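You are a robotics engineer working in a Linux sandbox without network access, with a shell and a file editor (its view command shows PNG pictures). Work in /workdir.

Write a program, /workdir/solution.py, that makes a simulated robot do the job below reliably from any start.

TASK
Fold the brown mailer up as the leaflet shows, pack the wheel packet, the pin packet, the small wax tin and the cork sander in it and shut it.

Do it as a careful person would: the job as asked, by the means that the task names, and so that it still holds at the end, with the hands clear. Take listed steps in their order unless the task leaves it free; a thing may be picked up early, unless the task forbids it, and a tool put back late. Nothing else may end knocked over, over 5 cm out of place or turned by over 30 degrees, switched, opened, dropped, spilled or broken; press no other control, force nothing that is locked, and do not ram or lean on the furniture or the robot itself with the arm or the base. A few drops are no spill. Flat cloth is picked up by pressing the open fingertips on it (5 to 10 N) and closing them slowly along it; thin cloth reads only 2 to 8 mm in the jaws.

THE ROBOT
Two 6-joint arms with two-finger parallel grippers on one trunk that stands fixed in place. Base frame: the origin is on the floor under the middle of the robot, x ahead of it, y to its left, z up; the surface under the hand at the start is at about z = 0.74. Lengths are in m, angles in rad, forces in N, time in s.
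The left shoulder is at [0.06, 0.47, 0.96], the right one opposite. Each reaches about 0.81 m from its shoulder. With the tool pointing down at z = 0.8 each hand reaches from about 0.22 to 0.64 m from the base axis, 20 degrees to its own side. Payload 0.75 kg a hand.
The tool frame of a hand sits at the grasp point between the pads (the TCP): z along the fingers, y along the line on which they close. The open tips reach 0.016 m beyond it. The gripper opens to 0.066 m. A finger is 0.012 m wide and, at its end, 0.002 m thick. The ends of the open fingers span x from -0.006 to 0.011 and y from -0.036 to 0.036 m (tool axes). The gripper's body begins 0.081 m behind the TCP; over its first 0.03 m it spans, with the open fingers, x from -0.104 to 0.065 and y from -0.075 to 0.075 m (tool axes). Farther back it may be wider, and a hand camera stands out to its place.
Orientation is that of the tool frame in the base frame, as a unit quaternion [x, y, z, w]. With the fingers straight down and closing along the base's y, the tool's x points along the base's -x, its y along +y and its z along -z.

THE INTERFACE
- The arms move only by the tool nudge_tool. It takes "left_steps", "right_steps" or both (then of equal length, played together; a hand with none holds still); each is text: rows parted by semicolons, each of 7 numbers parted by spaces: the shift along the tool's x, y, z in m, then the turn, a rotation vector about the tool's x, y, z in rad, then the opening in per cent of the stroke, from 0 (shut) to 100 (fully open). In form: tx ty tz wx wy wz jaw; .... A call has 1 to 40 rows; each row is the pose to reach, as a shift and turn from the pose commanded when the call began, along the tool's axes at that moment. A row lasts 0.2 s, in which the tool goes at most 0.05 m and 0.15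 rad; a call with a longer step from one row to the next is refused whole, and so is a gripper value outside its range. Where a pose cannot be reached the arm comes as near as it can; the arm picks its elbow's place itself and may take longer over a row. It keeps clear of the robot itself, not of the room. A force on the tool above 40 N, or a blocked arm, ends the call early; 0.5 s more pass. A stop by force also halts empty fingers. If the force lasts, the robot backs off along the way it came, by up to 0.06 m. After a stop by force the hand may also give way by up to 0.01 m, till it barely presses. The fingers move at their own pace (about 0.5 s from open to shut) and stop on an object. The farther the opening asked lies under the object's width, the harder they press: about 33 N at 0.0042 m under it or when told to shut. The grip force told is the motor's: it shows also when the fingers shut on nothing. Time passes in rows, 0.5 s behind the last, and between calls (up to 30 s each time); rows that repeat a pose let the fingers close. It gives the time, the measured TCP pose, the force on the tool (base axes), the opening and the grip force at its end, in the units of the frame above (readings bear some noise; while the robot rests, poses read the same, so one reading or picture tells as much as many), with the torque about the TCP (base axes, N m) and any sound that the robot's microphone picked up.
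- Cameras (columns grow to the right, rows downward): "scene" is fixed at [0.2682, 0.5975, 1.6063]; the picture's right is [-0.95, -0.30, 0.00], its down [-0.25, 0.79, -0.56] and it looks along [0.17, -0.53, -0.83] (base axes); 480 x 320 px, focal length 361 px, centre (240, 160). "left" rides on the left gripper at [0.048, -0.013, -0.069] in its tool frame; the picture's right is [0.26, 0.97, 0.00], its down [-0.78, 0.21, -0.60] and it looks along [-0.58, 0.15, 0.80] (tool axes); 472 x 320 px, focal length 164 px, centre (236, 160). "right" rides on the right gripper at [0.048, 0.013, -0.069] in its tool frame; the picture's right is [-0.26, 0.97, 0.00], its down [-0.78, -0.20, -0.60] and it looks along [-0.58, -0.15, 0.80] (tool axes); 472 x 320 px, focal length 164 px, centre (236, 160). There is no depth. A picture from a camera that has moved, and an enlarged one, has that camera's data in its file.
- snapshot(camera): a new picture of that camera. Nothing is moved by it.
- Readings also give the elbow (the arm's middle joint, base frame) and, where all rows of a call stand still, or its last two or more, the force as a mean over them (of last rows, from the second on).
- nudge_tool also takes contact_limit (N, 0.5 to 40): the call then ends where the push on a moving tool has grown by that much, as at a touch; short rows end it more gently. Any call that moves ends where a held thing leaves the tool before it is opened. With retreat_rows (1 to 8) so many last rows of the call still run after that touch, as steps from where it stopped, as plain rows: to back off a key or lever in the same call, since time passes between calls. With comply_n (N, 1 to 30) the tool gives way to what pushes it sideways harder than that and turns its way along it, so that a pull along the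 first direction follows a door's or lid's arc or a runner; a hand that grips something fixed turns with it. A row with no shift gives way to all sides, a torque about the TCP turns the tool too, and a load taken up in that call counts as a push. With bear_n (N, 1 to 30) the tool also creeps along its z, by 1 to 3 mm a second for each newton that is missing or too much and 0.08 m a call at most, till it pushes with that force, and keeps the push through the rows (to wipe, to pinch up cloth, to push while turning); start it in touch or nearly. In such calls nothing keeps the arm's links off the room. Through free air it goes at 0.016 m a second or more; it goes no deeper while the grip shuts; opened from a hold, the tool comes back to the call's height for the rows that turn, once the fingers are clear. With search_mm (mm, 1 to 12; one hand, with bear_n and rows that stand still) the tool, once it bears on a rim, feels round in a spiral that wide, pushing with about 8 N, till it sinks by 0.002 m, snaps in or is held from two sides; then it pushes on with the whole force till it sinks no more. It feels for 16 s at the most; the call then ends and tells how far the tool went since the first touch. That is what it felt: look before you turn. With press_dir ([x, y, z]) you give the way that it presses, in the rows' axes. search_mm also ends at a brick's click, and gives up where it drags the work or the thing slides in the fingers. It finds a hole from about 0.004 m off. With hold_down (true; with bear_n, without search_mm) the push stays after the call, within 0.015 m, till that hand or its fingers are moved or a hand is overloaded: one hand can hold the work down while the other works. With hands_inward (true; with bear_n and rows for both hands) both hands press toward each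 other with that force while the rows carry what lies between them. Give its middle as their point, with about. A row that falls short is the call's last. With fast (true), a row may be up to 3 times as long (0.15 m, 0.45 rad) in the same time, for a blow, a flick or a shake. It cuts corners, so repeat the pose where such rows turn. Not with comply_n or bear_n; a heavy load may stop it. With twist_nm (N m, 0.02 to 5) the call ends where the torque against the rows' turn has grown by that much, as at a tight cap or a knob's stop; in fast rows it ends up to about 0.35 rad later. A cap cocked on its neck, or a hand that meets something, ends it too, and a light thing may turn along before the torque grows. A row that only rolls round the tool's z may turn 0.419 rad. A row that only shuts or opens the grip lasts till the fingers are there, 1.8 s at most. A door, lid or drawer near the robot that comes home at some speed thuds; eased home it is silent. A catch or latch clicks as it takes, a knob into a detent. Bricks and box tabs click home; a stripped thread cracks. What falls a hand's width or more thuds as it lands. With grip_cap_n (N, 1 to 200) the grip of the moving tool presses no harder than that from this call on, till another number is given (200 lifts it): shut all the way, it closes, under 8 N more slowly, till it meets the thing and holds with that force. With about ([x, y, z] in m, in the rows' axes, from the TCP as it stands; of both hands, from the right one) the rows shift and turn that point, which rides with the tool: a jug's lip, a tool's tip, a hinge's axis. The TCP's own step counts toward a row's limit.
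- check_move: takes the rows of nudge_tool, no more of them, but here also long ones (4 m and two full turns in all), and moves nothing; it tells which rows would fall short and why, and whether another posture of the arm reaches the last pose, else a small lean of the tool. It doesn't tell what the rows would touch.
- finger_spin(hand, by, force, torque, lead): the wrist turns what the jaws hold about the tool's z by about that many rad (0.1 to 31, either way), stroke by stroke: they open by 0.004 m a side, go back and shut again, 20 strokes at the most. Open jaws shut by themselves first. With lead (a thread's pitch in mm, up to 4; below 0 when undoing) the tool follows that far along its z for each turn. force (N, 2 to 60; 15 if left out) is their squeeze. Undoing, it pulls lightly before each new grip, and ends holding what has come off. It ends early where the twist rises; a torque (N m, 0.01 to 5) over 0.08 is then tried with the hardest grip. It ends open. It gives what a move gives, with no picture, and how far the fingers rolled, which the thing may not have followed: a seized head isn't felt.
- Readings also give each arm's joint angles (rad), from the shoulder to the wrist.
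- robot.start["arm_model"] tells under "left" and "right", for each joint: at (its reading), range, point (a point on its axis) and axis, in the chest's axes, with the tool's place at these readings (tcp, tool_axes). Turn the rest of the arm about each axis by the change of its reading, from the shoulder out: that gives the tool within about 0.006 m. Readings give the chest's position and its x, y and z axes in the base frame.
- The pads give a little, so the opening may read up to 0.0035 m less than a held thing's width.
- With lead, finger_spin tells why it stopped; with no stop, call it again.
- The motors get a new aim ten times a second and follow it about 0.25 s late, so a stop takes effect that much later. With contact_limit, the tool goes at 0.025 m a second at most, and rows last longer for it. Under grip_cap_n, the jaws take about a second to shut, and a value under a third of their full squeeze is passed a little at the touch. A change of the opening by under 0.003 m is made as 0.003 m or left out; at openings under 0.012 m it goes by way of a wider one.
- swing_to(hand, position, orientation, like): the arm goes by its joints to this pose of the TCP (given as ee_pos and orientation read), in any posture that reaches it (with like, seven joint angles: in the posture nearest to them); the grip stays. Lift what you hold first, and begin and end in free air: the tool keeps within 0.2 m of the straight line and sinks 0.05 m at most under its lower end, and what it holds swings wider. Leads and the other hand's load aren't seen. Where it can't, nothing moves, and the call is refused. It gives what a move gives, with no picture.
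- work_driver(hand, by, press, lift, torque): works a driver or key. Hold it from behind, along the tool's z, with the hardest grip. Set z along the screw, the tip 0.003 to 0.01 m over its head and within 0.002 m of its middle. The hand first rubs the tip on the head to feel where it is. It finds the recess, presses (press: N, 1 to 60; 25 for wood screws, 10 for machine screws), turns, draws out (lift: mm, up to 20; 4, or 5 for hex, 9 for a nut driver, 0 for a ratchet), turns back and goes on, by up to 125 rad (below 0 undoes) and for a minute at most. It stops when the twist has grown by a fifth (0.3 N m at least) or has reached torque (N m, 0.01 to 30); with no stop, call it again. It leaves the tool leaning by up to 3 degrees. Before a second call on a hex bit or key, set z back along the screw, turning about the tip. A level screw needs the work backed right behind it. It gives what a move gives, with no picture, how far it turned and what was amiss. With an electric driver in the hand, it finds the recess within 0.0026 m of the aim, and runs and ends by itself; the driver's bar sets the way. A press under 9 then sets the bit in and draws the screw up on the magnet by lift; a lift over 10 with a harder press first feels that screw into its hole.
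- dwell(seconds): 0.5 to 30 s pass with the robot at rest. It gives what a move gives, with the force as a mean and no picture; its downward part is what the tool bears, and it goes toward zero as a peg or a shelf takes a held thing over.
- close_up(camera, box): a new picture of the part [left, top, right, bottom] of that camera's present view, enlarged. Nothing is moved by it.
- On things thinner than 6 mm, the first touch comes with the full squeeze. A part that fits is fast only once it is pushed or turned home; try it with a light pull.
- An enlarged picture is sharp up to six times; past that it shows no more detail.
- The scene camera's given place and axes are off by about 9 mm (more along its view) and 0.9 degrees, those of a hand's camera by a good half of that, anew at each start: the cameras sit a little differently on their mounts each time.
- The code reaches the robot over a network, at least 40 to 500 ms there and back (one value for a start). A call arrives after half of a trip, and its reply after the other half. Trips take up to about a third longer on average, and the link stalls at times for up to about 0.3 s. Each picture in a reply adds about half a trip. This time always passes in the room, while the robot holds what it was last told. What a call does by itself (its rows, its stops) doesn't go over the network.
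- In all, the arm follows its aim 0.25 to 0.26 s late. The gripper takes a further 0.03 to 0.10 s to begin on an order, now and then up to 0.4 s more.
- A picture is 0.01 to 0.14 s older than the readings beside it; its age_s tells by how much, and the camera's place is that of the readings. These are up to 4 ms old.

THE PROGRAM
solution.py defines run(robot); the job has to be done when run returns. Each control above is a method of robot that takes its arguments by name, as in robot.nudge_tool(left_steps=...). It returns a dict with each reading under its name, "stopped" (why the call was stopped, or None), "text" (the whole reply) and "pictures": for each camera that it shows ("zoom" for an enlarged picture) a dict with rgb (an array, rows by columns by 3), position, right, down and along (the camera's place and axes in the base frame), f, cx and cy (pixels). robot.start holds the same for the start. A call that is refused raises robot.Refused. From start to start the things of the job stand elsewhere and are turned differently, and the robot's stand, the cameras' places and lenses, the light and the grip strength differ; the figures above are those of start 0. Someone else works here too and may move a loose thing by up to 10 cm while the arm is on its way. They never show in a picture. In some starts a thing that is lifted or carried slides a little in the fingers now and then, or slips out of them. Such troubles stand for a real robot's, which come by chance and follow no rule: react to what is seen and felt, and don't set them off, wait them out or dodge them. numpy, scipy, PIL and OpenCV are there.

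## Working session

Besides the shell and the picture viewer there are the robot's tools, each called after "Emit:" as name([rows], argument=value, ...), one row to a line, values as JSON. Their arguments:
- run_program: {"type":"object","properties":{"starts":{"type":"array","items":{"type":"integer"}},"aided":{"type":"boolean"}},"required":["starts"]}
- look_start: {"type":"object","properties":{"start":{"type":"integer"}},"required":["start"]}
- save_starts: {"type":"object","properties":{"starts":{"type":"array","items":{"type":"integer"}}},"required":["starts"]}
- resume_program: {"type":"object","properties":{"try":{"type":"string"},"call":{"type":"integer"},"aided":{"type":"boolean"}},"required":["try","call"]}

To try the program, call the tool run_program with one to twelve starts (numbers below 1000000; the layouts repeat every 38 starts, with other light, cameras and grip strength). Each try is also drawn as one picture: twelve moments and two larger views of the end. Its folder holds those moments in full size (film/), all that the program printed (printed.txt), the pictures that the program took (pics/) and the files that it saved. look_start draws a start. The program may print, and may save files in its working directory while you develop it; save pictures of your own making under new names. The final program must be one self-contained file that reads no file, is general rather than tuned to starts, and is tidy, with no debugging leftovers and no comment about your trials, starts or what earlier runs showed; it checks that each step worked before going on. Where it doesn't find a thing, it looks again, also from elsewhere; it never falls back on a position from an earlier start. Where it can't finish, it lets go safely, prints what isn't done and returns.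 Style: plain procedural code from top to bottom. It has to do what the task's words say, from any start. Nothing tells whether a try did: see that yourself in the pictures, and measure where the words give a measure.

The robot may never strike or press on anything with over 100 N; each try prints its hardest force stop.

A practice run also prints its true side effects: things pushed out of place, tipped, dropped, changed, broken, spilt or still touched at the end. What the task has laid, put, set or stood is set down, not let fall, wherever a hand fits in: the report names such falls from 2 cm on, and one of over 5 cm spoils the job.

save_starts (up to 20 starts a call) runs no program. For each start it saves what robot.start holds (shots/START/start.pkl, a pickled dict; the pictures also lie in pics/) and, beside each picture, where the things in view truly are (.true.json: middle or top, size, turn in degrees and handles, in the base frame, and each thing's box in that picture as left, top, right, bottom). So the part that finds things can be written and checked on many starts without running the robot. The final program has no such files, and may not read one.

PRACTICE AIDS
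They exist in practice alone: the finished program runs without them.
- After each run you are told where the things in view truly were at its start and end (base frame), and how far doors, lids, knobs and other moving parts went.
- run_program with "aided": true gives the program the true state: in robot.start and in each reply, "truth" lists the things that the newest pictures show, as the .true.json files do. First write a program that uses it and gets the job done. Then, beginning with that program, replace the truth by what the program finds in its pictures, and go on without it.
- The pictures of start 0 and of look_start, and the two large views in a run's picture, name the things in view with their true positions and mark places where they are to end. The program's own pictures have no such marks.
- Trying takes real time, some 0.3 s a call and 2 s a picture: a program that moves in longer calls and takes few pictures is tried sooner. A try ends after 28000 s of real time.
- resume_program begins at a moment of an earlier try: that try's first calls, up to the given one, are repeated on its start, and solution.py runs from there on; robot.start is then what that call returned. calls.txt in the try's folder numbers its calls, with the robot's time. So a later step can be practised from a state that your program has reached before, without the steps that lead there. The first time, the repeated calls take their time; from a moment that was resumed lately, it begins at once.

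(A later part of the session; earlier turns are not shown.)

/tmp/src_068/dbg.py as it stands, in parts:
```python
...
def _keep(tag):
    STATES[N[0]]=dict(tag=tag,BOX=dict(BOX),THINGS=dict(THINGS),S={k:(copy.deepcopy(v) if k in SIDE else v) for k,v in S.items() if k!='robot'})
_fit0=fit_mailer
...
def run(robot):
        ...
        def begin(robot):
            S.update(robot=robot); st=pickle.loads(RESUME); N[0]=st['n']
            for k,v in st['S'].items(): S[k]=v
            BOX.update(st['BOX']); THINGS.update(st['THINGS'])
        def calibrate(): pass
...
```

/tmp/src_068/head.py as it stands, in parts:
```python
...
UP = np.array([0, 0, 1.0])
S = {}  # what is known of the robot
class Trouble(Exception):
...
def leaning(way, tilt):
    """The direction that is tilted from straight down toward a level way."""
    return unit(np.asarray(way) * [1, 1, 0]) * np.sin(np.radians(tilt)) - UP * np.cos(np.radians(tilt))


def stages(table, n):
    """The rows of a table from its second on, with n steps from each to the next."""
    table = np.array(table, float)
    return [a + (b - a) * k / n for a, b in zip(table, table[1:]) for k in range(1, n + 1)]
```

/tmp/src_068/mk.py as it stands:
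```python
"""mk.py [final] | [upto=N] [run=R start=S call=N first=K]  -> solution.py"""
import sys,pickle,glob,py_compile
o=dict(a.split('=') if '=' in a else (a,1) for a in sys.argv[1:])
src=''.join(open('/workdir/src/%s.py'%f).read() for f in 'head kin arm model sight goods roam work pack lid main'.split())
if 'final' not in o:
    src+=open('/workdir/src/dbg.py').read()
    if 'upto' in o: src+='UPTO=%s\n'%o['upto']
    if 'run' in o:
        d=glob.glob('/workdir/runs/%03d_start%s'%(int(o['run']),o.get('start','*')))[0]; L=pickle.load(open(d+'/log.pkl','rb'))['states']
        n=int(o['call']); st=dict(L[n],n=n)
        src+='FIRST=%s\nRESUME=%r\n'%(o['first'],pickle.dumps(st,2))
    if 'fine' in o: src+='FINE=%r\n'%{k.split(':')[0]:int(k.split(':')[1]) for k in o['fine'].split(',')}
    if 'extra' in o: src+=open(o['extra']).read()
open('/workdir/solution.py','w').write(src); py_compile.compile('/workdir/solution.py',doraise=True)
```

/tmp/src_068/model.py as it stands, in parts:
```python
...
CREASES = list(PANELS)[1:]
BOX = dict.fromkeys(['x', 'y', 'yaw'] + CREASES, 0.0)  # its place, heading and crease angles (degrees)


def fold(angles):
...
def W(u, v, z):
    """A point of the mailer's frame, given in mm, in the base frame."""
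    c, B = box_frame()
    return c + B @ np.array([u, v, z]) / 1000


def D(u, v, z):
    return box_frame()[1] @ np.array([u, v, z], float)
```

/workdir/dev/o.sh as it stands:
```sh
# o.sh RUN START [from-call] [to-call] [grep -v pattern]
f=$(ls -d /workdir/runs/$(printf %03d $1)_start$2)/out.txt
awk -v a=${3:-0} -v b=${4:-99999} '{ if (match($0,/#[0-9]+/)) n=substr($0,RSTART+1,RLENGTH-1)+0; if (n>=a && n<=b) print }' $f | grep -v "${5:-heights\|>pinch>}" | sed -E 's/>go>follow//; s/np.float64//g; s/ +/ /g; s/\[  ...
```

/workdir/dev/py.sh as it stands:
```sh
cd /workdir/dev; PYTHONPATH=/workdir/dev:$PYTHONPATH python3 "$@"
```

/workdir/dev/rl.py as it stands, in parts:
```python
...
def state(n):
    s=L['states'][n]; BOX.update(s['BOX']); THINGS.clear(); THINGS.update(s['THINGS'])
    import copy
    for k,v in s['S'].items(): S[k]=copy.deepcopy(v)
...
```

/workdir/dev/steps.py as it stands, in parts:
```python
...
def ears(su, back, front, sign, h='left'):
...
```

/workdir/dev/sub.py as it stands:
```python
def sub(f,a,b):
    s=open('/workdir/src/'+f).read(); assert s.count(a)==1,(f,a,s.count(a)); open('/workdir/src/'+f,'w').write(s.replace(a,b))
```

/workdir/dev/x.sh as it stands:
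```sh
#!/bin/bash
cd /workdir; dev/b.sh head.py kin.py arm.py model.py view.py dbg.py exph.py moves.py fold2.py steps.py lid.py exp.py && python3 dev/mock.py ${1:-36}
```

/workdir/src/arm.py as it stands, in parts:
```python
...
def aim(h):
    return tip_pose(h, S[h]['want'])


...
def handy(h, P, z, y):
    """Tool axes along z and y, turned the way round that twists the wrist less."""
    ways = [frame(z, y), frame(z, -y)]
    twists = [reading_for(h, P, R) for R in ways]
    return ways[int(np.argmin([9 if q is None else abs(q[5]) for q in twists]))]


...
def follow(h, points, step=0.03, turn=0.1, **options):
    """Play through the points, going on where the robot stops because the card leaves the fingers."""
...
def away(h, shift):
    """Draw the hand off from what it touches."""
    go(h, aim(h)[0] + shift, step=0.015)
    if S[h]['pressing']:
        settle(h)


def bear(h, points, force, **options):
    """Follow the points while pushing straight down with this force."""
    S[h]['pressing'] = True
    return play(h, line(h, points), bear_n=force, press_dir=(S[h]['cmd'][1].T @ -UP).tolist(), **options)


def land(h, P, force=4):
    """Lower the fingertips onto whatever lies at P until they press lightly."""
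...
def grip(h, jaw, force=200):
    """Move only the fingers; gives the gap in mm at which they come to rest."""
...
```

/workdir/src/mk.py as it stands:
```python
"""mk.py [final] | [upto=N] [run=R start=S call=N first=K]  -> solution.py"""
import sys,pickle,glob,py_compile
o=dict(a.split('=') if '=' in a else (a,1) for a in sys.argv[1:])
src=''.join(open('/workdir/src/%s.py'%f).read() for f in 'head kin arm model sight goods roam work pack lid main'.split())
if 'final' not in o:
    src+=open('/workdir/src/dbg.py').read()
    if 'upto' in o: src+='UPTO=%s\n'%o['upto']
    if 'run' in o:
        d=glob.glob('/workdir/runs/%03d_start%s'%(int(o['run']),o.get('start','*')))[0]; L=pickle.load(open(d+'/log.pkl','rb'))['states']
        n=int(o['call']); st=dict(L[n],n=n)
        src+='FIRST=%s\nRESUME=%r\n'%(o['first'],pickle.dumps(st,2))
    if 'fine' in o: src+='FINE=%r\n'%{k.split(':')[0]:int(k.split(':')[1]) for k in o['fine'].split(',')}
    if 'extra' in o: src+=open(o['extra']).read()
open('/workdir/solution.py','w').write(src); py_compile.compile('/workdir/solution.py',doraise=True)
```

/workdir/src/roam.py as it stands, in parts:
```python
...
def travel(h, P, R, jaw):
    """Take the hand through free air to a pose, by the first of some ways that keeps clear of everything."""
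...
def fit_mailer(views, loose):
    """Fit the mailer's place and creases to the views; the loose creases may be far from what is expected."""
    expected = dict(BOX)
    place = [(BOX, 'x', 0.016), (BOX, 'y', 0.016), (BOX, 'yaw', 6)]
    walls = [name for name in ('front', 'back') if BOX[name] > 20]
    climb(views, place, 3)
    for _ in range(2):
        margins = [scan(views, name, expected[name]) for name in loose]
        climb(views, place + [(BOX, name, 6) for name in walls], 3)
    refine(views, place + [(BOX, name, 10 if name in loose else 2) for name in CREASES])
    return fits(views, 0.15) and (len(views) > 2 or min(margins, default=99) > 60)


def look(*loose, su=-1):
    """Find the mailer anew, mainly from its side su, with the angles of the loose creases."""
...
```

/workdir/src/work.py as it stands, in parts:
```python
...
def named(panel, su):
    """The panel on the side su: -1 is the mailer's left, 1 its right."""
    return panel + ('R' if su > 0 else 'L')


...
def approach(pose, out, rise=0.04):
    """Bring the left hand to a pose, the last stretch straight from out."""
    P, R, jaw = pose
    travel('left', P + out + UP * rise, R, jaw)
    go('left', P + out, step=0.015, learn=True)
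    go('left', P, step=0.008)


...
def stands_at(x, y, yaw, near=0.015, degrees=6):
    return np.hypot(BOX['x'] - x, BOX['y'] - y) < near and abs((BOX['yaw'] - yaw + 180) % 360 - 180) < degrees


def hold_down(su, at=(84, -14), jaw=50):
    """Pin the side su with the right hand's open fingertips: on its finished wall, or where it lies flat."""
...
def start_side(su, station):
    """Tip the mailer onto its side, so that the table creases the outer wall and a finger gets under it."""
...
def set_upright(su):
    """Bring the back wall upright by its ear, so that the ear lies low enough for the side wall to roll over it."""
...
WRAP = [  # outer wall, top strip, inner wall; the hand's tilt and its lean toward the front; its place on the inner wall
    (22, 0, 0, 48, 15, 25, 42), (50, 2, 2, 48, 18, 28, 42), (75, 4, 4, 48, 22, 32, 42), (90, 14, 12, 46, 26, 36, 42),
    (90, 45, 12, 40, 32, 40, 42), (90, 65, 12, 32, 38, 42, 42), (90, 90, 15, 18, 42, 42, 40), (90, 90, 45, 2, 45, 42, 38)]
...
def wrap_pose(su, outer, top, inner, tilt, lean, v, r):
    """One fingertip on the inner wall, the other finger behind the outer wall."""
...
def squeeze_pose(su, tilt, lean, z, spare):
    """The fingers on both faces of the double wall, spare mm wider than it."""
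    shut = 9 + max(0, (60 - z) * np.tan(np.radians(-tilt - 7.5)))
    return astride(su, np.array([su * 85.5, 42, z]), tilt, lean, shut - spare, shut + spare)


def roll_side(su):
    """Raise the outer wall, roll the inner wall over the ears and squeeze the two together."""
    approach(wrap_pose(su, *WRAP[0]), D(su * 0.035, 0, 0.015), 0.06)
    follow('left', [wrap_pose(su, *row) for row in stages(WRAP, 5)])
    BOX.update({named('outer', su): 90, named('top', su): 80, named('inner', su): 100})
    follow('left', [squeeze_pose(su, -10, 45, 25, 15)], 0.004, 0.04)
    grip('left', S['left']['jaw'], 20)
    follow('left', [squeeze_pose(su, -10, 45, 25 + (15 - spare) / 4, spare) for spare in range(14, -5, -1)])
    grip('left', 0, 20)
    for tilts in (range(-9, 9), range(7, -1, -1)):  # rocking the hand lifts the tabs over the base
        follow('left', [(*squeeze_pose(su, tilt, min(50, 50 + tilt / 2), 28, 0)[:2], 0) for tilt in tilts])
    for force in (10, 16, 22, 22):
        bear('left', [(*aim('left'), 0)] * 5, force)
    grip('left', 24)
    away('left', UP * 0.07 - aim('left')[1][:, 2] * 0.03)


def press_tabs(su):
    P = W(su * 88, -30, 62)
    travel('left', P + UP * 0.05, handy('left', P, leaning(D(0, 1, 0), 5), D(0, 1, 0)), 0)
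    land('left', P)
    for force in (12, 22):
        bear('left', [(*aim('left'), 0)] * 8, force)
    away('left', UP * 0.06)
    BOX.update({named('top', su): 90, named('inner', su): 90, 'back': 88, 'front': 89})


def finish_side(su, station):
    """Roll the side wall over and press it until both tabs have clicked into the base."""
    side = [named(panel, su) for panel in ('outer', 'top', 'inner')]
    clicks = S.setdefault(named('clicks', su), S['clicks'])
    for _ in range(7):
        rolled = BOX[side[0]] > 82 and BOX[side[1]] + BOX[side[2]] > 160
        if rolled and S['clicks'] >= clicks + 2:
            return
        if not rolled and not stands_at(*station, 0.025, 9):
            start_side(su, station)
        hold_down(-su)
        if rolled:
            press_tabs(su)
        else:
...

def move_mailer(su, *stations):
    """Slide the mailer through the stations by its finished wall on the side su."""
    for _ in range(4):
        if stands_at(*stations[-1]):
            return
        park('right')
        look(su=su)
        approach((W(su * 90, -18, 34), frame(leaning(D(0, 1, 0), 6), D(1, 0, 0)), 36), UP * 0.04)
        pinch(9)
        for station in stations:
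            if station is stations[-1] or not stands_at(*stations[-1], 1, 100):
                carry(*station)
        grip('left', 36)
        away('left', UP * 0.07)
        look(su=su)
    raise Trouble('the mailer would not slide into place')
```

```bash
cd /workdir; W=160 dev/o.sh 70 28 342 430
```

```text
#342 STEP finish_side -1 (0.41, 0.31, -124)
 #343 hold_down>travel l [-131.3 -59.2 172.6] F-3,6,0 g66.0 | box -1 0 -0 y-0 t0 earFL=78 outerL=24 earBL=81 front=88 back=83 
 #344 hold_down>travel r [217.7 2.9 64.9] F7,2,1 g66.0 | box -1 0 -0 y-0 t0 earBR=-21 earFR=-30 
 #354 hold_down>bear r [183.9 -0.7 5.2] F9,2,15 g65.9 | box -5 0 1 y-0 t0 
#360 LOOK ok (933, 48) 0.418 0.313 -123.9 | box -2 0 1 y-0 t0 
 #363 set_upright>approach l [-98. 16.7 80.8] F-1,0,2 g30.0 | box -2 -0 1 y-0 t0 
 #364 set_upright>approach l [-98.4 32.1 54. ] F2,-4,2 g30.0 | box -2 -0 1 y-0 t0 
 #365 set_upright>approach l [-97.6 35.4 46.5] F2,-3,2 g30.0 | box -2 -0 1 y-0 t0 
 #368 set_upright>bend>lead l [-92.5 26.4 41.8] F-2,2,5 g1.9 | box -3 -1 -0 y-0 t0 earBL=88 back=92 
 #369 set_upright>bend>lead l [-92.7 31. 45.7] F0,-1,-3 g1.8 | box -3 -1 1 y-0 t0 back=86 
 #370 set_upright>let_go>grip l [-93.3 32.5 47.8] F0,0,-2 g23.8 | box -3 -1 1 y-0 t0 earBL=82 
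 #371 set_upright>let_go>away l [-90.5 1.5 85.1] F-1,4,-2 g23.8 | box -3 -1 1 y-0 t0 
 #373 roll_side>approach l [-234.2 26. 50.9] F8,-6,1 g11.8 | box -3 -1 1 y-0 t0 
 #374 roll_side>approach l [-199.8 25.5 39.3] F-8,6,-3 g11.8 | box -3 -1 1 y-0 t0 outerL=29 
 #375 roll_side>follow l [-167.2 27.2 82.8] F-7,5,-2 g11.8 | box -4 0 1 y-0 t1 innerL=2 topL=2 outerL=52 
 #376 roll_side>follow l [-123.3 31.1 103.6] F-6,4,-2 g11.8 | box -4 0 3 y-0 t1 topL=4 outerL=75 earBL=87 earFL=87 
 #377 roll_side>follow l [-93.2 35.8 93.9] F-6,4,-1 g40.6 | box -4 0 5 y-0 t3 innerL=10 topL=12 earBL=90 outerL=90 outerR=3 earFL=90 
 #378 roll_side>follow l [-83.4 39.8 72.6] F-6,5,-2 g64.8 | box -4 0 1 y-0 t0 topL=43 outerR=0 
 #379 roll_side>follow l [-77. 41.9 60.2] F-4,3,-1 g64.9 | box -4 0 1 y-0 t0 topL=65 back=85 
 #380 roll_side>follow l [-77.5 44.2 46.8] F-3,3,0 g59.3 | box -4 0 1 y-0 t0 topL=89 innerL=14 
 #381 roll_side>follow l [-78.9 43.8 37.3] F-1,3,0 g40.2 | box -5 -1 1 y-0 t0 innerL=40 topL=93 
 #382 roll_side>follow l [-85.4 43.9 29.2] F-2,3,2 g25.9 | box -4 -1 1 y-0 t0 innerL=64 topL=95 
 #383 roll_side>follow l [-86. 43.8 28.7] F-1,0,6 g26.2 | box -4 -1 1 y-0 t0 
 #384 roll_side>grip l [-86. 43.7 28.7] F-2,2,6 g26.2 | box -4 -1 -0 y-0 t0 
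 #385 roll_side>follow l [-87. 43.7 30.4] F2,-1,-1 g22.3 | box -4 -1 1 y-0 t0 innerL=77 topL=86 
 #386 roll_side>follow l [-89.3 43.8 32.5] F1,-2,-1 g17.8 | box -4 -1 1 y-0 t1 earBL=93 innerL=95 topL=74 earFL=93 
 #387 roll_side>follow l [-92.6 44.4 33.1] F0,-2,-3 g11.5 | box -5 -1 1 y-0 t1 earBL=90 innerL=110 topL=69 earFL=90 
 #388 roll_side>follow l [-92.9 43.3 33. ] F0,0,-1 g10.3 | box -5 -2 1 y-0 t1 topL=70 
 #389 roll_side>grip l [-93. 43.4 33.1] F0,0,-2 g10.3 | box -5 -2 1 y-0 t1 
 #390 roll_side>follow l [-93.2 44.2 31.2] F0,-5,4 g9.1 | box -5 -2 1 y-0 t0 
 #391 roll_side>follow l [-93.2 44.5 30.9] F1,-6,6 g8.4 | box -5 -2 1 y-0 t0 
 #392 roll_side>follow l [-93.3 44.6 31.4] F0,-4,6 g8.6 | box -5 -2 2 y-0 t1 innerR=2 innerL=112 topL=68 outerR=-4 
 #393 roll_side>follow l [-93.3 44.6 31.3] F1,-5,6 g9.1 | box -4 -1 4 y-0 t2 innerR=4 topR=2 outerR=-8 
 #394 roll_side>follow l [-93.4 43.3 31.4] F-4,4,-5 g8.6 | box -5 -2 2 y-0 t1 innerR=1 innerL=110 topL=70 outerR=-3 
 #395 roll_side>follow l [-93.3 43.2 31.8] F-3,4,-5 g8.5 | box -5 -2 1 y-0 t0 innerL=108 topL=72 topR=-0 outerR=0 
 #396 roll_side>bear l [-93.4 45.5 30.5] F0,-5,15 g8.5 | box -5 -1 1 y-0 t0 innerL=107 topL=74 
 #397 roll_side>bear l [-93.7 49. 30. ] F2,-7,14 g8.6 | box -6 1 1 y-1 t0 innerL=105 topL=76 
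 #398 roll_side>bear l [-93.9 49.8 29.7] F5,-13,25 g8.6 | box -6 2 -0 y-1 t0 innerL=103 topL=78 
 #399 roll_side>bear l [-94. 50. 29.5] F5,-13,25 g8.6 | box -6 2 -0 y-1 t0 
 #400 roll_side>grip l [-94.9 50.2 28. ] F4,-9,23 g23.8 | box -6 2 1 y-1 t0 innerL=101 
 #401 roll_side>away l [-90.5 25.9 63.4] F-1,3,-4 g23.8 | box -7 -2 1 y-0 t0 
 #402 roll_side>away l [-91.7 17.9 89.2] F-3,3,-4 g23.8 | box -7 -2 1 y-0 t0 
 #404 look>gaze>travel l [-49.5 -148.3 202.7] F-3,2,0 g66.0 | box -6 -2 1 y-0 t0 front=83 
#409 LOOK ok (924, 27) 0.419 0.319 -123.8 | box -1 1 -0 y-0 t0 outerL=88 innerL=84
 #416 press_tabs>land l [-88.6 -30.1 63.2] F0,0,12 g0.0 | box -1 1 -0 y-0 t0 topL=80 innerL=99 heard: click, click
 #417 press_tabs>bear l [-88.7 -30. 63.1] F0,-2,14 g0.0 | box -1 1 -0 y-0 t0 front=88 
 #418 press_tabs>bear l [-89.3 -28.7 61.6] F2,-7,23 g0.0 | box -2 2 1 y-0 t1 topL=92 innerL=89 outerR=-2 
 #419 press_tabs>away l [-88.1 -28.7 115.8] F0,0,-3 g0.0 | box -2 2 1 y-0 t0 outerR=-0 
 #421 look>gaze>travel l [-56.6 -142.8 207.1] F-4,3,-2 g66.0 | box -2 2 1 y-0 t0 back=88 
#426 LOOK ok (800, 18) 0.420 0.318 -124.2 | box -1 0 1 y0 t0 outerL=89 innerL=55
 #428 roll_side>approach l [-131.8 26.8 36.9] F4,-4,1 g66.0 | box -1 0 1 y0 t0 
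 #429 roll_side>approach l [-117.3 26.6 35.2] F-20,3,2 g64.8 | box -1 0 2 y0 t1 
 #430 roll_side>follow l [-117.1 28.1 34.1] F-17,3,0 g64.9 | box -1 2 1 y-1 t0 
```

```bash
cd /workdir; cat > /tmp/e.py <<'E'
from sub import sub
s=open('/workdir/src/work.py').read()
a=s.index('def roll_side('); b=s.index('def move_mailer(')
s=s[:a]+'''def roll_side(su):
    """Raise the outer wall and roll the inner wall over the ears."""
    approach(wrap_pose(su, *WRAP[0]), D(su * 0.035, 0, 0.015), 0.06)
    follow('left', [wrap_pose(su, *row) for row in stages(WRAP, 5)])
    BOX.update({named('outer', su): 90, named('top', su): 80, named('inner', su): 100})


def squeeze_side(su, force):
    """Squeeze the double wall shut, so tilted that the inner finger lifts the tabs over the base, and bear it down."""
    follow('left', [squeeze_pose(su, -11, 45, 25, 15)], 0.004, 0.04)
    grip('left', S['left']['jaw'], force)
    follow('left', [squeeze_pose(su, -11, 45, 25 + (15 - spare) / 4, spare) for spare in range(14, -5, -1)])
    grip('left', 0, force)
    follow('left', [(*squeeze_pose(su, tilt, 50 + tilt / 2, 28, 0)[:2], 0) for tilt in range(-10, 1)])
    for push in (10, 16, 22):
        bear('left', [(*aim('left'), 0)] * 6, push)
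    grip('left', 24)
    away('left', UP * 0.07 - aim('left')[1][:, 2] * 0.03)


def press_tabs(su, v):
    P = W(su * 89, v, 62)
    travel('left', P + UP * 0.05, handy('left', P, leaning(D(0, 1, 0), 5 + max(0, v + 30)), D(0, 1, 0)), 0)
    land('left', P)
    for force in (12, 22):
        bear('left', [(*aim('left'), 0)] * 8, force)
    away('left', UP * 0.06)


def finish_side(su, station):
    """Roll the side wall over and press it until both tabs have clicked into the base."""
    outer, inner = named('outer', su), named('inner', su)
    clicks, presses = S.setdefault(named('clicks', su), S['clicks']), 0
    for _ in range(10):
        if BOX[outer] > 80 and S['clicks'] >= clicks + 2:
            LOCKED.update(['front', 'back'], [named(panel, su) for panel in ('outer', 'top', 'inner', 'earF', 'earB')])
            BOX.update(dict.fromkeys(LOCKED, 89.5))
            return
        if BOX[outer] <= 80 and not stands_at(*station, 0.025, 9):
            start_side(su, station)
        hold_down(-su)
        if BOX[outer] <= 80:
            if BOX['back'] < 82:
                set_upright(su)
            roll_side(su)
            squeeze_side(su, 20)
        elif presses % 3 == 2:
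            approach(squeeze_pose(su, 0, 45, 28, 40), UP * 0.05, 0.02)
            squeeze_side(su, 30)
            presses += 1
        else:
            press_tabs(su, -30 + 25 * (presses % 3))
            presses += 1
        look(outer, inner, su=su)
    raise Trouble('the tabs would not click home')


'''+s[b:]
open('/workdir/src/work.py','w').write(s)
sub('model.py','''(degrees)
''','''(degrees)
LOCKED = set()  # the creases that tabs hold square
''')
sub('roam.py','''    walls = [name for name in ('front', 'back') if BOX[name] > 20]
''','''    free = [name for name in CREASES if name not in LOCKED]
    loose, walls = [name for name in loose if name in free], [name for name in ('front', 'back') if name in free and BOX[name] > 20]
''')
sub('roam.py','''if name in loose else 2) for name in CREASES])''','''if name in loose else 2) for name in free])''')
sub('dbg.py',"dict(tag=tag,BOX=dict(BOX),","dict(tag=tag,LOCKED=set(LOCKED),BOX=dict(BOX),")
sub('dbg.py',"THINGS.update(st['THINGS'])","THINGS.update(st['THINGS']); LOCKED.update(st.get('LOCKED',()))")
E
dev/py.sh /tmp/e.py; sed -i "s/THINGS.update(s\['THINGS'\])/THINGS.update(s['THINGS']); LOCKED.clear(); LOCKED.update(s.get('LOCKED',()))/" dev/rl.py; python3 src/mk.py run=70 start=28 call=409 first=5 upto=11; sed -n '1,3p' runs/070_start28/calls.txt | cut -c1-200;  tail -2 runs/070_start28/calls.txt | cut -c1-200
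```

```text
1 1.1 s dwell
2 1.8 s swing_to
3 2.6 s swing_to
619 1163.0 s swing_to
620 1163.8 s swing_to
```

Emit:
resume_program(try="070_start28", call=409, aided=true)

```text
start 28: the program ran to its end; ended at 1090 s after 165 calls; force stops 0; side effects: none; picture: runs/071_start28/film.png
truly, at the start (base frame, m): brown mailer middle [0.343, 0.082, 0.741], turned -127.0 degrees; wheel packet middle [0.423, -0.213, 0.765], turned -54.0 degrees; brown mailer inside top [0.346, 0.08, 0.743], turned -127.0 degrees; pin packet middle [0.369, -0.259, 0.765], turned -41.0 degrees; small wax tin middle [0.36, -0.143, 0.765], turned -138.0 degrees; cork sander middle [0.307, -0.191, 0.765], turned -60.0 degrees; goods board middle [0.366, -0.2, 0.748], turned -138.0 degrees; brown mailer back wall middle [0.412, 0.031, 0.741], turned to -0.0 degrees (shut 90.0, open 0.0); brown mailer right lid wing middle [0.419, -0.102, 0.741], turned to 0.0 degrees (shut 90.0, open 0.0); brown mailer front wall middle [0.275, 0.133, 0.741], turned to 0.0 degrees (shut 90.0, open 0.0); brown mailer right outer wall middle [0.27, -0.016, 0.741], turned to -0.0 degrees (shut 90.0, open 0.0); brown mailer right back ear middle [0.342, -0.06, 0.741], turned to 0.0 degrees (shut 90.0, open 0.0); brown mailer left outer wall middle [0.416, 0.18, 0.741], turned to -0.0 degrees (shut 90.0, open 0.0); brown mailer right wall top middle [0.251, -0.042, 0.741], turned to 0.0 degrees (shut 90.0, open 0.0); brown mailer left back ear middle [0.479, 0.124, 0.741], turned to 0.0 degrees (shut 90.0, open 0.0); brown mailer lid middle [0.479, -0.019, 0.741], turned to -0.0 degrees (shut 90.0, open 0.0)
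truly, at the end (base frame, m): brown mailer middle [0.392, 0.342, 0.741], turned 75.0 degrees; wheel packet middle [0.423, -0.213, 0.765], turned -54.0 degrees; brown mailer inside top [0.388, 0.343, 0.743], turned 75.0 degrees; pin packet middle [0.369, -0.259, 0.765], turned -41.0 degrees; small wax tin middle [0.36, -0.143, 0.765], turned -138.0 degrees; cork sander middle [0.307, -0.191, 0.765], turned -60.0 degrees; brown mailer right lid wing middle [0.364, 0.456, 0.855], turned to 1.3 degrees (shut 90.0, open 0.0); brown mailer tuck flap middle [0.336, 0.357, 0.935], turned to -0.0 degrees (shut 90.0, open 0.0); brown mailer right wall top middle [0.416, 0.429, 0.8], turned to 81.0 degrees (shut 90.0, open 0.0); brown mailer lid middle [0.337, 0.357, 0.854], turned to -0.0 degrees (shut 90.0, open 0.0); goods board middle [0.366, -0.2, 0.748], turned -138.0 degrees; brown mailer right outer wall middle [0.417, 0.432, 0.771], turned to 89.6 degrees (shut 90.0, open 0.0); brown mailer right inner wall middle [0.415, 0.425, 0.772], turned to 98.2 degrees (shut 90.0, open 0.0); brown mailer back wall middle [0.337, 0.357, 0.771], turned to 89.4 degrees (shut 90.0, open 0.0); brown mailer left lid wing middle [0.31, 0.257, 0.855], turned to 1.1 degrees (shut 90.0, open 0.0); brown mailer front wall middle [0.447, 0.327, 0.77], turned to 89.8 degrees (shut 90.0, open 0.0)
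truly, parts that move: brown mailer back wall turns from 90 (shut) to 0 (open) degrees: -0 at the start, -0 to 92.4 on the way, 89.4 at the end; brown mailer right lid wing turns from 90 (shut) to 0 (open) degrees: 0 at the start, 0 to 1.3 on the way, 1.3 at the end; brown mailer front wall turns from 90 (shut) to 0 (open) degrees: 0 at the start, 0 to 90.7 on the way, 89.8 at the end; brown mailer right outer wall turns from 90 (shut) to 0 (open) degrees: -0 at the start, -7.6 to 90.4 on the way, 89.6 at the end; brown mailer right back ear turns from 90 (shut) to 0 (open) degrees: 0 at the start, -21.3 to 153.3 on the way, 89.5 at the end; brown mailer left outer wall turns from 90 (shut) to 0 (open) degrees: -0 at the start, -0 to 90.6 on the way, 89.5 at the end; brown mailer right wall top turns from 90 (shut) to 0 (open) degrees: 0 at the start, -0.4 to 99.3 on the way, 81 at the end; brown mailer left back ear turns from 90 (shut) to 0 (open) degrees: 0 at the start, 0 to 92.9 on the way, 89.5 at the end
The mailer is folded, packed and shut.
```

```bash
cd /workdir; W=160 dev/o.sh 71 28 409 700
```

```text
#409 STEP finish_side -1 (0.41, 0.31, -124)
 #410 press_tabs>travel l [-89.2 -29.5 114.8] F-2,6,-1 g0.0 | box -1 1 1 y-0 t0 topL=78 earFL=90 innerL=101 outerL=90 earBR=-21 earFR=-30 
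 #411 press_tabs>land l [-88.4 -30.1 79.3] F0,0,2 g0.0 | box -1 1 1 y-0 t0 earBL=90 
 #412 press_tabs>land l [-88.3 -30.1 67.8] F-1,1,1 g0.0 | box -1 1 1 y-0 t0 front=83 
 #416 press_tabs>land l [-90.1 -29.4 63.5] F0,0,7 g0.0 | box -1 1 -0 y-0 t0 topL=80 innerL=99 
 #417 press_tabs>bear l [-89.9 -28.9 62.9] F0,-3,14 g0.0 | box -1 1 -0 y-0 t0 topL=83 innerL=97 front=88 heard: click, click
 #418 press_tabs>bear l [-90.2 -28.8 61.9] F0,-5,22 g0.0 | box -1 1 -0 y-0 t0 topL=91 innerL=90 
 #419 press_tabs>away l [-88.9 -28.9 111.7] F0,0,-3 g0.0 | box -2 0 1 y-0 t0 
 #421 look>gaze>travel l [-55.6 -143.9 205.3] F-4,3,0 g66.0 | box -2 0 1 y-0 t0 back=88 
#426 LOOK ok (865, 23) 0.420 0.319 -124.0 | box -1 -0 1 y-0 t0 outerL=89 topL=80(89) innerL=68
#426 STEP move_mailer -1 (0.43, 0.3, 145) (0.39, 0.24, 75)
 #427 park>away r [199.8 1.5 21. ] F-9,-2,-3 g66.0 | box 5 0 1 y-0 t0 
#435 LOOK ok (826, 8) 0.416 0.314 -123.8 | box -0 0 1 y-0 t0 
 #437 approach l [-89.1 -17.9 72.4] F-1,1,2 g36.0 | box -0 0 1 y-0 t0 
 #438 approach l [-89.1 -18.3 33.5] F0,0,2 g36.0 | box -0 0 1 y-0 t0 
 #439 pinch>grip l [-88.4 -18.2 33.2] F0,1,2 g8.4 | box 0 1 1 y-0 t0 
 #440 pinch>grip l [-88.5 -18.2 33.2] F0,1,6 g8.4 | box 0 1 1 y-0 t0 
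 #441 carry l [-12.6 110. 34.7] F0,-6,0 g8.4 | box 2 20 2 y-91 t0 
 #442 carry l [-49.9 150.3 34.7] F-7,0,-2 g8.4 | box -3 71 2 y-70 t1 
 #443 grip l [-90.7 -18.1 34.7] F-2,-5,-2 g36.4 | box 1 -2 -0 y0 t0 topL=88 
 #444 away l [-89.9 -20.6 107.2] F0,1,-3 g36.4 | box 1 -2 -0 y0 t0 
#450 LOOK ok (908, 11) 0.392 0.239 -285.1 | box 1 -0 -0 y0 t0 
#450 STEP fold_ears 1
 #460 hold_down>bear r [-79.9 -15.3 63.2] F-3,0,12 g49.9 | box 3 -1 -0 y0 t0 
 #464 hold_down>look>gaze>travel l [189. 8.7 202.1] F3,-5,-1 g66.0 | box 1 -2 -0 y-1 t0 topL=91 
#466 LOOK ok (896, 28) 0.394 0.242 -285.6 | box -1 -1 -0 y-0 t0 
 #468 approach l [167.7 123.6 57.1] F1,0,1 g0.0 | box -1 -1 -0 y-0 t0 
 #469 approach l [119.8 81.9 16.9] F-1,4,4 g0.0 | box -1 -1 -0 y-0 t0 earBR=-11 innerL=88 
 #470 follow l [54.8 32.9 17. ] F0,6,2 g0.0 | box -1 -1 -0 y-0 t0 topL=94 earBR=153 
 #471 follow l [109.5 21.4 17.3] F1,-4,-4 g0.0 | box -1 -1 -0 y-0 t0 earBR=80 
 #472 away l [154.9 18.7 72.3] F0,0,-4 g0.0 | box -1 -1 -0 y-0 t0 
 #473 approach>travel l [83.6 -86.7 99.7] F0,8,0 g50.6 | box -1 -1 -0 y-0 t0 innerL=86 
 #474 approach l [84.3 -85.5 39.6] F0,-2,1 g50.6 | box -1 -1 -0 y-0 t0 
 #475 approach l [84.3 -75.2 40.7] F0,-9,-2 g50.6 | box -1 -1 -0 y-0 t0 
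 #476 follow l [72.4 -45.5 40.5] F0,-6,-2 g41.2 | box -1 -1 -0 y-0 t0 earFR=112 front=90 
 #477 follow l [83.6 -50.3 41.3] F0,6,0 g59.8 | box -0 -0 -0 y-0 t0 earFR=79 
 #478 away l [83.6 -49.8 110.8] F0,0,-3 g59.8 | box -0 -0 -0 y-0 t0 
#484 LOOK ok (976, 39) 0.394 0.241 -286.0 | box 0 -0 -0 y-0 t0 earFR=79 earBR=81
#484 STEP start_side 1 (0.39, 0.24, 75)
 #485 park>away r [-83.7 -14.2 76.5] F5,-1,-2 g50.0 | box -6 -1 -0 y-0 t0 
#493 LOOK ok (979, 36) 0.392 0.235 -286.1 | box 1 -1 1 y0 t0 
 #495 approach l [-56. -55.8 75.2] F-1,-1,1 g39.7 | box 1 -1 1 y0 t0 
 #496 approach l [-29. -57.5 44.6] F-1,-1,1 g39.7 | box 1 -1 1 y0 t0 
 #497 pinch>grip l [-28.8 -57.9 44.5] F-1,-1,2 g2.4 | box -0 -3 1 y0 t0 
 #498 pinch>grip l [-28.6 -58. 44.4] F-2,-1,4 g2.4 | box -0 -3 1 y0 t0 
 #499 lead l [112.4 -59.7 133.1] F-3,5,5 g2.6 | box 79 -4 93 y8 t74 earFR=88 
 #500 lead l [-29.7 -58.4 49.6] F6,7,5 g2.5 | box 4 -2 8 y0 t5 earFR=83 
 #501 lead l [-30.3 -57.4 47.8] F-5,-7,-2 g2.5 | box 2 -2 5 y0 t3 
 #502 carry l [-26.4 -53.3 45.6] F-4,-3,-3 g2.4 | box 2 3 2 y1 t1 
 #503 let_go>grip l [-32. -55.7 45.8] F-3,-5,-2 g26.4 | box -2 0 -0 y0 t0 
 #504 let_go>away l [-63.8 -53.8 82.2] F5,8,0 g26.4 | box -2 0 -0 y0 t0 
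 #508 look>gaze>travel l [166.8 17.2 216.1] F2,-5,0 g66.0 | box -2 0 -0 y0 t0 outerR=28 
#510 LOOK ok (1012, 37) 0.388 0.238 -284.4 | box 1 -1 -0 y-1 t0 outerR=32(28)
#510 STEP finish_side 1 (0.39, 0.24, 75)
 #520 hold_down>bear r [-77.3 -16.5 60. ] F-8,2,11 g50.0 | box -0 -1 -0 y-1 t0 
#526 LOOK ok (1020, 57) 0.390 0.240 -284.6 | box -0 -1 -0 y-0 t0 
 #529 roll_side>approach l [233.4 23.5 49.1] F-2,5,2 g12.5 | box 1 -1 -0 y-0 t0 
 #530 roll_side>approach l [196.5 23. 36.4] F4,-6,-3 g12.4 | box 1 -1 -0 y-0 t0 
 #531 roll_side>follow l [76.7 40.4 35.8] F0,7,4 g39.6 | box 2 -0 -0 y-0 t0 earBR=89 innerR=34 topR=98 outerR=89 earFR=89 
 #532 squeeze_side>follow l [82.5 40.2 29.8] F1,7,8 g26.0 | box -0 -1 -0 y-0 t0 innerR=59 
 #533 squeeze_side>grip l [82.4 40.2 29.8] F1,8,8 g26.0 | box -0 -1 -0 y-0 t0 
 #534 squeeze_side>follow l [89.8 40.9 33.2] F-4,-8,-2 g10.4 | box -0 -1 1 y-0 t0 innerR=110 topR=70 
 #535 squeeze_side>grip l [89.8 41. 33.4] F-4,-8,-3 g10.4 | box 1 -1 1 y-0 t0 
 #536 squeeze_side>follow l [89.3 41.1 32.2] F2,10,8 g8.5 | box 1 -1 -0 y-0 t0 
 #537 squeeze_side>bear l [89.4 41.2 32. ] F0,-1,13 g8.5 | box 1 -1 -0 y-0 t0 
 #538 squeeze_side>bear l [89.5 41.1 31.6] F0,-2,16 g8.6 | box 1 -1 -0 y-0 t0 innerR=106 topR=74 
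 #539 squeeze_side>bear l [89.7 40.9 30. ] F1,0,22 g8.6 | box 1 -1 -0 y-0 t0 innerR=100 topR=81 heard: click, click
 #540 squeeze_side>grip l [89.4 41.5 19.2] F0,0,11 g23.6 | box 1 -1 -0 y-0 t0 
 #541 squeeze_side>away l [89.7 17.9 107.8] F0,1,-3 g23.6 | box 1 -1 -0 y-0 t0 
#548 LOOK ok (966, 36) 0.391 0.240 -284.1 | box -0 -0 -0 y0 t0 outerR=90 innerR=94
#548 STEP move_mailer 1 (0.39, 0.34, 75)
 #549 park>away r [-85.6 -13.5 69.2] F9,-2,-2 g50.0 | box -9 2 -0 y-1 t0 
#557 LOOK ok (868, 29) 0.387 0.223 -282.4 | box 0 -0 -0 y-1 t0 topR=90(81) innerR=90(99)
 #559 approach l [90. -16.6 74.2] F0,-1,1 g36.0 | box 0 -0 -0 y-1 t0 
 #560 approach l [90. -16.5 33.7] F0,-1,2 g36.0 | box 0 -0 -0 y-1 t0 
 #561 pinch>grip l [90.3 -15.9 32.3] F0,0,4 g8.4 | box 1 -0 1 y-1 t0 
 #562 pinch>grip l [90.3 -15.9 32.3] F0,-1,7 g8.4 | box 1 -0 1 y-1 t0 
 #563 carry l [205.1 0.7 33.2] F0,-5,-2 g8.4 | box 118 20 1 y-3 t0 
 #564 grip l [91.2 -16.4 33.3] F0,-5,-2 g36.4 | box 2 -1 -0 y0 t0 innerR=98 
 #565 away l [86.9 -18.4 103.1] F0,1,-3 g36.4 | box 2 -1 -0 y0 t0 
#571 LOOK ok (942, 26) 0.391 0.341 -285.0 | box 1 -1 -0 y0 t0 topR=90(81) innerR=90(98)
The mailer is folded, packed and shut.
```

```bash
cd /workdir; cat > /tmp/e.py <<'E'
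from sub import sub
sub('work.py',"if BOX[outer] > 80 and S['clicks'] >= clicks + 2:","if BOX[outer] > 80 and presses and S['clicks'] >= clicks + 2:")
E
dev/py.sh /tmp/e.py; python3 src/mk.py run=71 start=28 call=548 first=9 upto=15
```

```text
(no output)
```

Emit:
resume_program(try="071_start28", call=548, aided=true)

```text
start 28: the program ran to its end; ended at 1594 s after 342 calls; force stops 0; side effects: none; picture: runs/072_start28/film.png
truly, at the start (base frame, m): brown mailer middle [0.343, 0.082, 0.741], turned -127.0 degrees; wheel packet middle [0.423, -0.213, 0.765], turned -54.0 degrees; brown mailer inside top [0.346, 0.08, 0.743], turned -127.0 degrees; pin packet middle [0.369, -0.259, 0.765], turned -41.0 degrees; small wax tin middle [0.36, -0.143, 0.765], turned -138.0 degrees; cork sander middle [0.307, -0.191, 0.765], turned -60.0 degrees; goods board middle [0.366, -0.2, 0.748], turned -138.0 degrees; brown mailer back wall middle [0.412, 0.031, 0.741], turned to -0.0 degrees (shut 90.0, open 0.0); brown mailer right lid wing middle [0.419, -0.102, 0.741], turned to 0.0 degrees (shut 90.0, open 0.0); brown mailer front wall middle [0.275, 0.133, 0.741], turned to 0.0 degrees (shut 90.0, open 0.0); brown mailer right outer wall middle [0.27, -0.016, 0.741], turned to -0.0 degrees (shut 90.0, open 0.0); brown mailer right back ear middle [0.342, -0.06, 0.741], turned to 0.0 degrees (shut 90.0, open 0.0); brown mailer left outer wall middle [0.416, 0.18, 0.741], turned to -0.0 degrees (shut 90.0, open 0.0); brown mailer right wall top middle [0.251, -0.042, 0.741], turned to 0.0 degrees (shut 90.0, open 0.0); brown mailer left back ear middle [0.479, 0.124, 0.741], turned to 0.0 degrees (shut 90.0, open 0.0); brown mailer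 lid middle [0.479, -0.019, 0.741], turned to -0.0 degrees (shut 90.0, open 0.0)
truly, at the end (base frame, m): brown mailer middle [0.391, 0.341, 0.741], turned 74.0 degrees; wheel packet middle [0.402, 0.309, 0.752], turned 76.0 degrees; brown mailer inside top [0.387, 0.342, 0.743], turned 74.0 degrees; pin packet middle [0.357, 0.323, 0.752], turned 76.0 degrees; small wax tin middle [0.377, 0.38, 0.752], turned -62.0 degrees; cork sander middle [0.416, 0.368, 0.752], turned 75.0 degrees; brown mailer right lid wing middle [0.364, 0.456, 0.855], turned to 1.2 degrees (shut 90.0, open 0.0); brown mailer tuck flap middle [0.335, 0.357, 0.935], turned to -0.0 degrees (shut 90.0, open 0.0); brown mailer right wall top middle [0.415, 0.428, 0.8], turned to 86.4 degrees (shut 90.0, open 0.0); brown mailer lid middle [0.336, 0.357, 0.854], turned to -0.0 degrees (shut 90.0, open 0.0); goods board middle [0.366, -0.2, 0.748], turned -138.0 degrees; brown mailer right outer wall middle [0.416, 0.432, 0.771], turned to 89.5 degrees (shut 90.0, open 0.0); brown mailer right inner wall middle [0.414, 0.425, 0.771], turned to 92.9 degrees (shut 90.0, open 0.0); brown mailer back wall middle [0.337, 0.357, 0.771], turned to 89.5 degrees (shut 90.0, open 0.0); brown mailer left lid wing middle [0.309, 0.257, 0.855], turned to 1.1 degrees (shut 90.0, open 0.0); brown mailer front wall middle [0.446, 0.326, 0.77], turned to 89.8 degrees (shut 90.0, open 0.0)
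truly, parts that move: brown mailer back wall turns from 90 (shut) to 0 (open) degrees: -0 at the start, -0 to 89.5 on the way, 89.5 at the end; brown mailer right lid wing turns from 90 (shut) to 0 (open) degrees: 0 at the start, 0 to 1.3 on the way, 1.2 at the end; brown mailer front wall turns from 90 (shut) to 0 (open) degrees: 0 at the start, 0 to 90.7 on the way, 89.8 at the end; brown mailer right outer wall turns from 90 (shut) to 0 (open) degrees: -0 at the start, -0 to 90.4 on the way, 89.5 at the end; brown mailer right back ear turns from 90 (shut) to 0 (open) degrees: 0 at the start, -21.3 to 153.3 on the way, 89.5 at the end; brown mailer left outer wall turns from 90 (shut) to 0 (open) degrees: -0 at the start, -0 to 90.5 on the way, 89.5 at the end; brown mailer right wall top turns from 90 (shut) to 0 (open) degrees: 0 at the start, -0.3 to 99.3 on the way, 86.4 at the end; brown mailer left back ear turns from 90 (shut) to 0 (open) degrees: 0 at the start, 0 to 90.1 on the way, 89.5 at the end
The mailer is folded, packed and shut.
```

```bash
cd /workdir; W=170 dev/o.sh 72 28 548 760 'move_mailer\|carry\|pinch'| head -120
```

```text
#548 STEP finish_side 1 (0.39, 0.24, 75)
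 #549 press_tabs>travel l [111.1 -14.6 159.9] F0,5,0 g0.0 | box -0 -0 -0 y0 t0 topL=94 innerL=86 earFL=90 earBL=90 front=90 topR=81 back=89 innerR=99 
 #550 press_tabs>travel l [89.3 -28.6 113.2] F0,-1,2 g0.0 | box -0 -0 -0 y0 t0 earFR=90 outerR=90 earBR=90 
 #557 press_tabs>bear l [88.6 -30.9 61.9] F0,2,13 g0.0 | box -0 -0 -0 y-1 t0 topR=86 innerR=94 
 #558 press_tabs>bear l [88.6 -31.1 61.5] F0,4,24 g0.0 | box -0 -0 -0 y-1 t0 topR=89 innerR=92 
 #559 press_tabs>away l [87.9 -29.1 112.8] F0,0,-3 g0.0 | box -0 -0 -0 y-1 t0 
#566 LOOK ok (909, 16) 0.391 0.240 -284.1 | box 0 0 -0 y-1 t0 outerR=90 innerR=90
 #567 park>away r [-86.3 -12.4 69.1] F5,-1,-3 g50.0 | box -10 2 -0 y-1 t0 
#575 LOOK ok (836, 16) 0.386 0.221 -282.6 | box 0 -1 -0 y-0 t0 
 #577 approach l [90.9 -18. 73.3] F0,-1,2 g35.8 | box 0 -1 -0 y-0 t0 
 #578 approach l [88.1 -17. 33.2] F0,-1,1 g35.8 | box 0 -1 -0 y-0 t0 
 #582 grip l [90.8 -18. 33.9] F0,-3,-2 g36.4 | box 1 -1 -0 y-1 t0 topR=86 
 #583 away l [88.9 -20.7 106.5] F0,1,-3 g36.4 | box 1 -1 -0 y-1 t0 
#589 LOOK ok (932, 24) 0.390 0.341 -285.2 | box 1 -1 -0 y-1 t0 
#589 STEP pack small wax tin
#599 MATCH small wax tin 3 200 0.51 [362. -144. 757.] 0 err [ 2. -1. -17.] -42
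#599 MATCH small wax tin 3 200 0.66 [360. -142. 773.] 0 err [ 0. 1. -1.] -42
#599 MATCH small wax tin 3 10 0.74 [360. -141. 773.] 0 err [ 0. 2. -1.] -42
#599 MATCH cork sander 3 14 0.30 [363. -130. 773.] 40 err [56. 61. -1.] -80
#608 MATCH small wax tin 3 120 0.49 [362. -139. 757.] 0 err [ 2. 4. -17.] -42
#608 MATCH small wax tin 3 120 0.65 [360. -141. 773.] 0 err [ 0. 2. -1.] -42
#608 MATCH small wax tin 3 10 0.76 [360. -143. 773.] 0 err [ 0. -0. -1.] -42
#608 MATCH cork sander 3 14 0.33 [363. -131. 773.] 40 err [56. 60. -1.] -80
#614 MATCH small wax tin 1 30 0.77 [360. -142. 773.] 0 err [ 0. 1. -1.] -42
 #615 move_thing r [-477.7 -95. 45. ] F0,0,1 g60.0 | box 1 -1 -0 y-1 t0 
 #616 move_thing r [-473.9 -99.9 24.5] F-2,1,1 g54.0 | box 1 -1 -0 y-1 t0 
 #617 move_thing>grip r [-473.5 -101.1 24.4] F-4,1,1 g38.3 | box 1 -1 -0 y-1 t0 
 #618 move_thing>grip r [-473.3 -101.2 24.4] F-4,2,1 g38.3 | box 1 -1 -0 y-1 t0 
 #619 move_thing r [-255.3 16.1 49.9] F-12,2,0 g38.3 | box 1 -1 -0 y-1 t0 small wax tin=[-256. 18. 51.] y-63 t1 
 #620 move_thing r [-256. 14.4 7.6] F-2,0,12 g38.3 | box 1 -1 -0 y-1 t0 small wax tin=[-257. 16. 9.] y-63 t0 
 #621 move_thing>grip r [-256.9 13.9 2.2] F3,0,3 g46.3 | box 1 -1 -0 y-1 t0 
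 #622 move_thing>away r [-268.3 14.2 87.5] F12,-1,0 g46.3 | box 1 -1 -0 y-1 t0 
 #627 find_thing>spot_thing>gaze>travel l [-281.3 31. 151.2] F5,5,0 g66.0 | box 1 -1 -0 y-1 t0 outerL=90 
#632 MATCH small wax tin 3 120 0.86 [306. 98. 757.] 0 err [-1. -0. -1.] 62
#632 MATCH small wax tin 3 120 0.52 [304. 102. 773.] 0 err [-3. 4. 15.] 62
#632 MATCH small wax tin 3 10 0.87 [308. 99. 757.] 0 err [1. 1. -1.] 62
#632 MATCH cork sander 3 14 0.31 [305. 103. 757.] 100 err [-2. 294. -17.] -20
#635 MATCH small wax tin 1 30 0.00 [304. 101. 757.] 0 err [-3. 3. -1.] 62
#641 LOOK ok (941, 4) 0.390 0.341 -285.2 | box 0 -1 -0 y-1 t0 
#650 MATCH small wax tin 3 120 0.85 [306. 97. 757.] 0 err [-1. -1. -1.] 62
#650 MATCH small wax tin 3 120 0.50 [304. 101. 773.] 0 err [-3. 3. 15.] 62
#650 MATCH small wax tin 3 10 0.89 [308. 98. 757.] 0 err [1. -0. -1.] 62
#650 MATCH cork sander 3 14 0.29 [304. 103. 757.] 110 err [-3. 294. -17.] -10
#653 MATCH small wax tin 1 30 0.95 [306. 97. 757.] 0 err [-1. -1. -1.] 62
 #654 move_thing l [-256.2 7.2 25.1] F0,-1,1 g60.0 | box 0 -1 -0 y-1 t0 
 #655 move_thing l [-256.6 17.3 7. ] F-1,-1,1 g54.0 | box 0 -1 -0 y-1 t0 
 #656 move_thing>grip l [-256.3 18.3 5.8] F0,0,2 g38.3 | box 0 -1 -0 y-1 t0 
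 #657 move_thing>grip l [-256.2 18.3 5.8] F0,0,5 g38.3 | box 0 -1 -0 y-1 t0 
 #658 move_thing l [33.9 -2.3 83.1] F0,4,-1 g38.3 | box 0 -1 -0 y-1 t0 small wax tin=[35. -4. 84.] y-62 t1 
 #659 move_thing l [33.6 24.4 10.9] F0,-1,1 g38.3 | box 0 -1 -0 y-1 t0 small wax tin=[35. 22. 12.] y-62 t0 
 #660 move_thing>grip l [34.3 25. 10. ] F0,-2,1 g46.3 | box 0 -1 -0 y-1 t0 
 #661 move_thing>away l [33.2 -14.2 82.7] F0,1,-3 g46.3 | box 0 -1 -0 y-1 t0 
#667 LOOK ok (920, 2) 0.390 0.341 -285.1 | box 0 -1 -0 y-1 t0 
#676 MATCH small wax tin 3 120 0.80 [374. 379.8 757. ] 0 err [-3. -0.2 -4. ] 62
#676 MATCH small wax tin 3 120 0.63 [376. 379.8 773. ] 0 err [-1. -0.2 12. ] 62
#676 MATCH small wax tin 3 10 0.86 [376. 376.8 760. ] 0 err [-1. -3.2 -1. ] 62
#676 MATCH cork sander 3 14 0.31 [372. 379.8 760. ] 160 err [65. 570.8 -14. ] 40
#676 STEP pack pin packet
#686 MATCH pin packet 3 200 0.54 [372. -260. 758.] 140 err [ 3. -1. -16.] 1
#686 MATCH pin packet 3 200 0.68 [370. -258. 774.] 140 err [1. 1. 0.] 1
#686 MATCH pin packet 3 10 0.77 [370. -259. 774.] 138 err [1. 0. 0.] -0
#695 MATCH pin packet 3 120 0.53 [370. -259. 758.] 140 err [ 1. 0. -16.] 1
#695 MATCH pin packet 3 120 0.74 [370. -259. 774.] 140 err [1. 0. 0.] 1
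#695 MATCH pin packet 3 10 0.85 [370. -259. 774.] 140 err [1. 0. 0.] 1
#701 MATCH pin packet 1 30 0.89 [370. -259. 774.] 140 err [1. 0. 0.] 1
 #702 move_thing r [-584.5 -134.8 45. ] F2,0,2 g42.0 | box 0 -1 -0 y-1 t0 
 #703 move_thing r [-585.1 -136.6 24.1] F1,0,2 g36.0 | box 0 -1 -0 y-1 t0 
 #704 move_thing>grip r [-585.3 -136.8 23.3] F0,0,1 g20.9 | box 0 -1 -0 y-1 t0 
 #705 move_thing>grip r [-585.3 -136.7 23.2] F0,0,3 g20.9 | box 0 -1 -0 y-1 t0 
 #706 move_thing r [-255.5 16.9 50.4] F-13,1,0 g20.9 | box 0 -1 -0 y-1 t0 pin packet=[-256. 18. 53.] y45 t1 
 #707 move_thing r [-256.1 14.4 6. ] F-4,0,3 g20.9 | box 0 -1 -0 y-1 t0 pin packet=[-257. 16. 9.] y44 t0 
 #708 move_thing>grip r [-256.5 15.3 2.8] F-3,0,2 g27.8 | box 0 -1 -0 y-1 t0 
 #709 move_thing>away r [-269. 25.1 84.7] F6,0,-2 g27.8 | box 0 -1 -0 y-1 t0 
#720 MATCH pin packet 3 120 0.68 [306. 98. 758.] 40 err [-2. 0. 0.] -4
#720 MATCH pin packet 3 120 0.36 [306. 102. 774.] 40 err [-2. 4. 16.] -4
#720 MATCH pin packet 3 10 0.84 [307. 97. 758.] 43 err [-1. -1. 0.] -1
#723 MATCH pin packet 1 30 0.90 [307. 97. 758.] 43 err [-1. -1. 0.] -1
 #724 move_thing l [-264.6 8.6 30.7] F-7,-9,-3 g66.0 | box 0 -1 -0 y-1 t0 
 #725 move_thing l [-258.2 14.5 12.3] F-4,-4,0 g66.0 | box 0 -1 -0 y-1 t0 
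 #726 move_thing>grip l [-257.8 15.4 11.2] F-3,-5,0 g54.6 | box 0 -1 -0 y-1 t0 
 #727 move_thing>grip l [-257.8 15.5 11.2] F-4,-5,0 g54.6 | box 0 -1 -0 y-1 t0 
 #728 move_thing l [-24.2 -0.3 82.4] F0,-6,-1 g54.6 | box 0 -1 -0 y-1 t0 pin packet=[-23. 1. 78.] y76 t0 
 #729 move_thing l [-26.8 25.6 15.6] F0,-4,12 g54.6 | box 0 -1 -0 y-1 t0 pin packet=[-26. 27. 12.] y76 t0 
 #730 move_thing>grip l [-27.3 27.8 11.7] F0,-2,3 g61.6 | box 0 -1 -0 y-1 t0 
 #731 move_thing>away l [-24. -10.9 81.9] F0,0,-3 g61.6 | box 0 -1 -0 y-1 t0 
#737 LOOK ok (926, 2) 0.390 0.341 -285.2 | box 1 -1 -0 y-1 t0 
#747 MATCH pin packet 3 120 0.42 [355.2 320.8 758. ] 80 err [-1.8 -2.2 -3. ] 4
#747 MATCH pin packet 3 120 0.28 [357.2 326.8 774. ] 80 err [0.2 3.8 13. ] 4
#747 MATCH pin packet 3 10 0.56 [356.2 321.8 761. ] 77 err [-0.8 -1.2 0. ] 1
#747 STEP pack wheel packet
#757 MATCH wheel packet 3 200 0.51 [426. -212. 758.] 130 err [ 3. 1. -16.] 4
#757 MATCH wheel packet 3 200 0.73 [424. -212. 774.] 130 err [1. 1. 0.] 4
#757 MATCH wheel packet 3 10 0.82 [424. -212. 774.] 127 err [1. 1. 0.] 1
```

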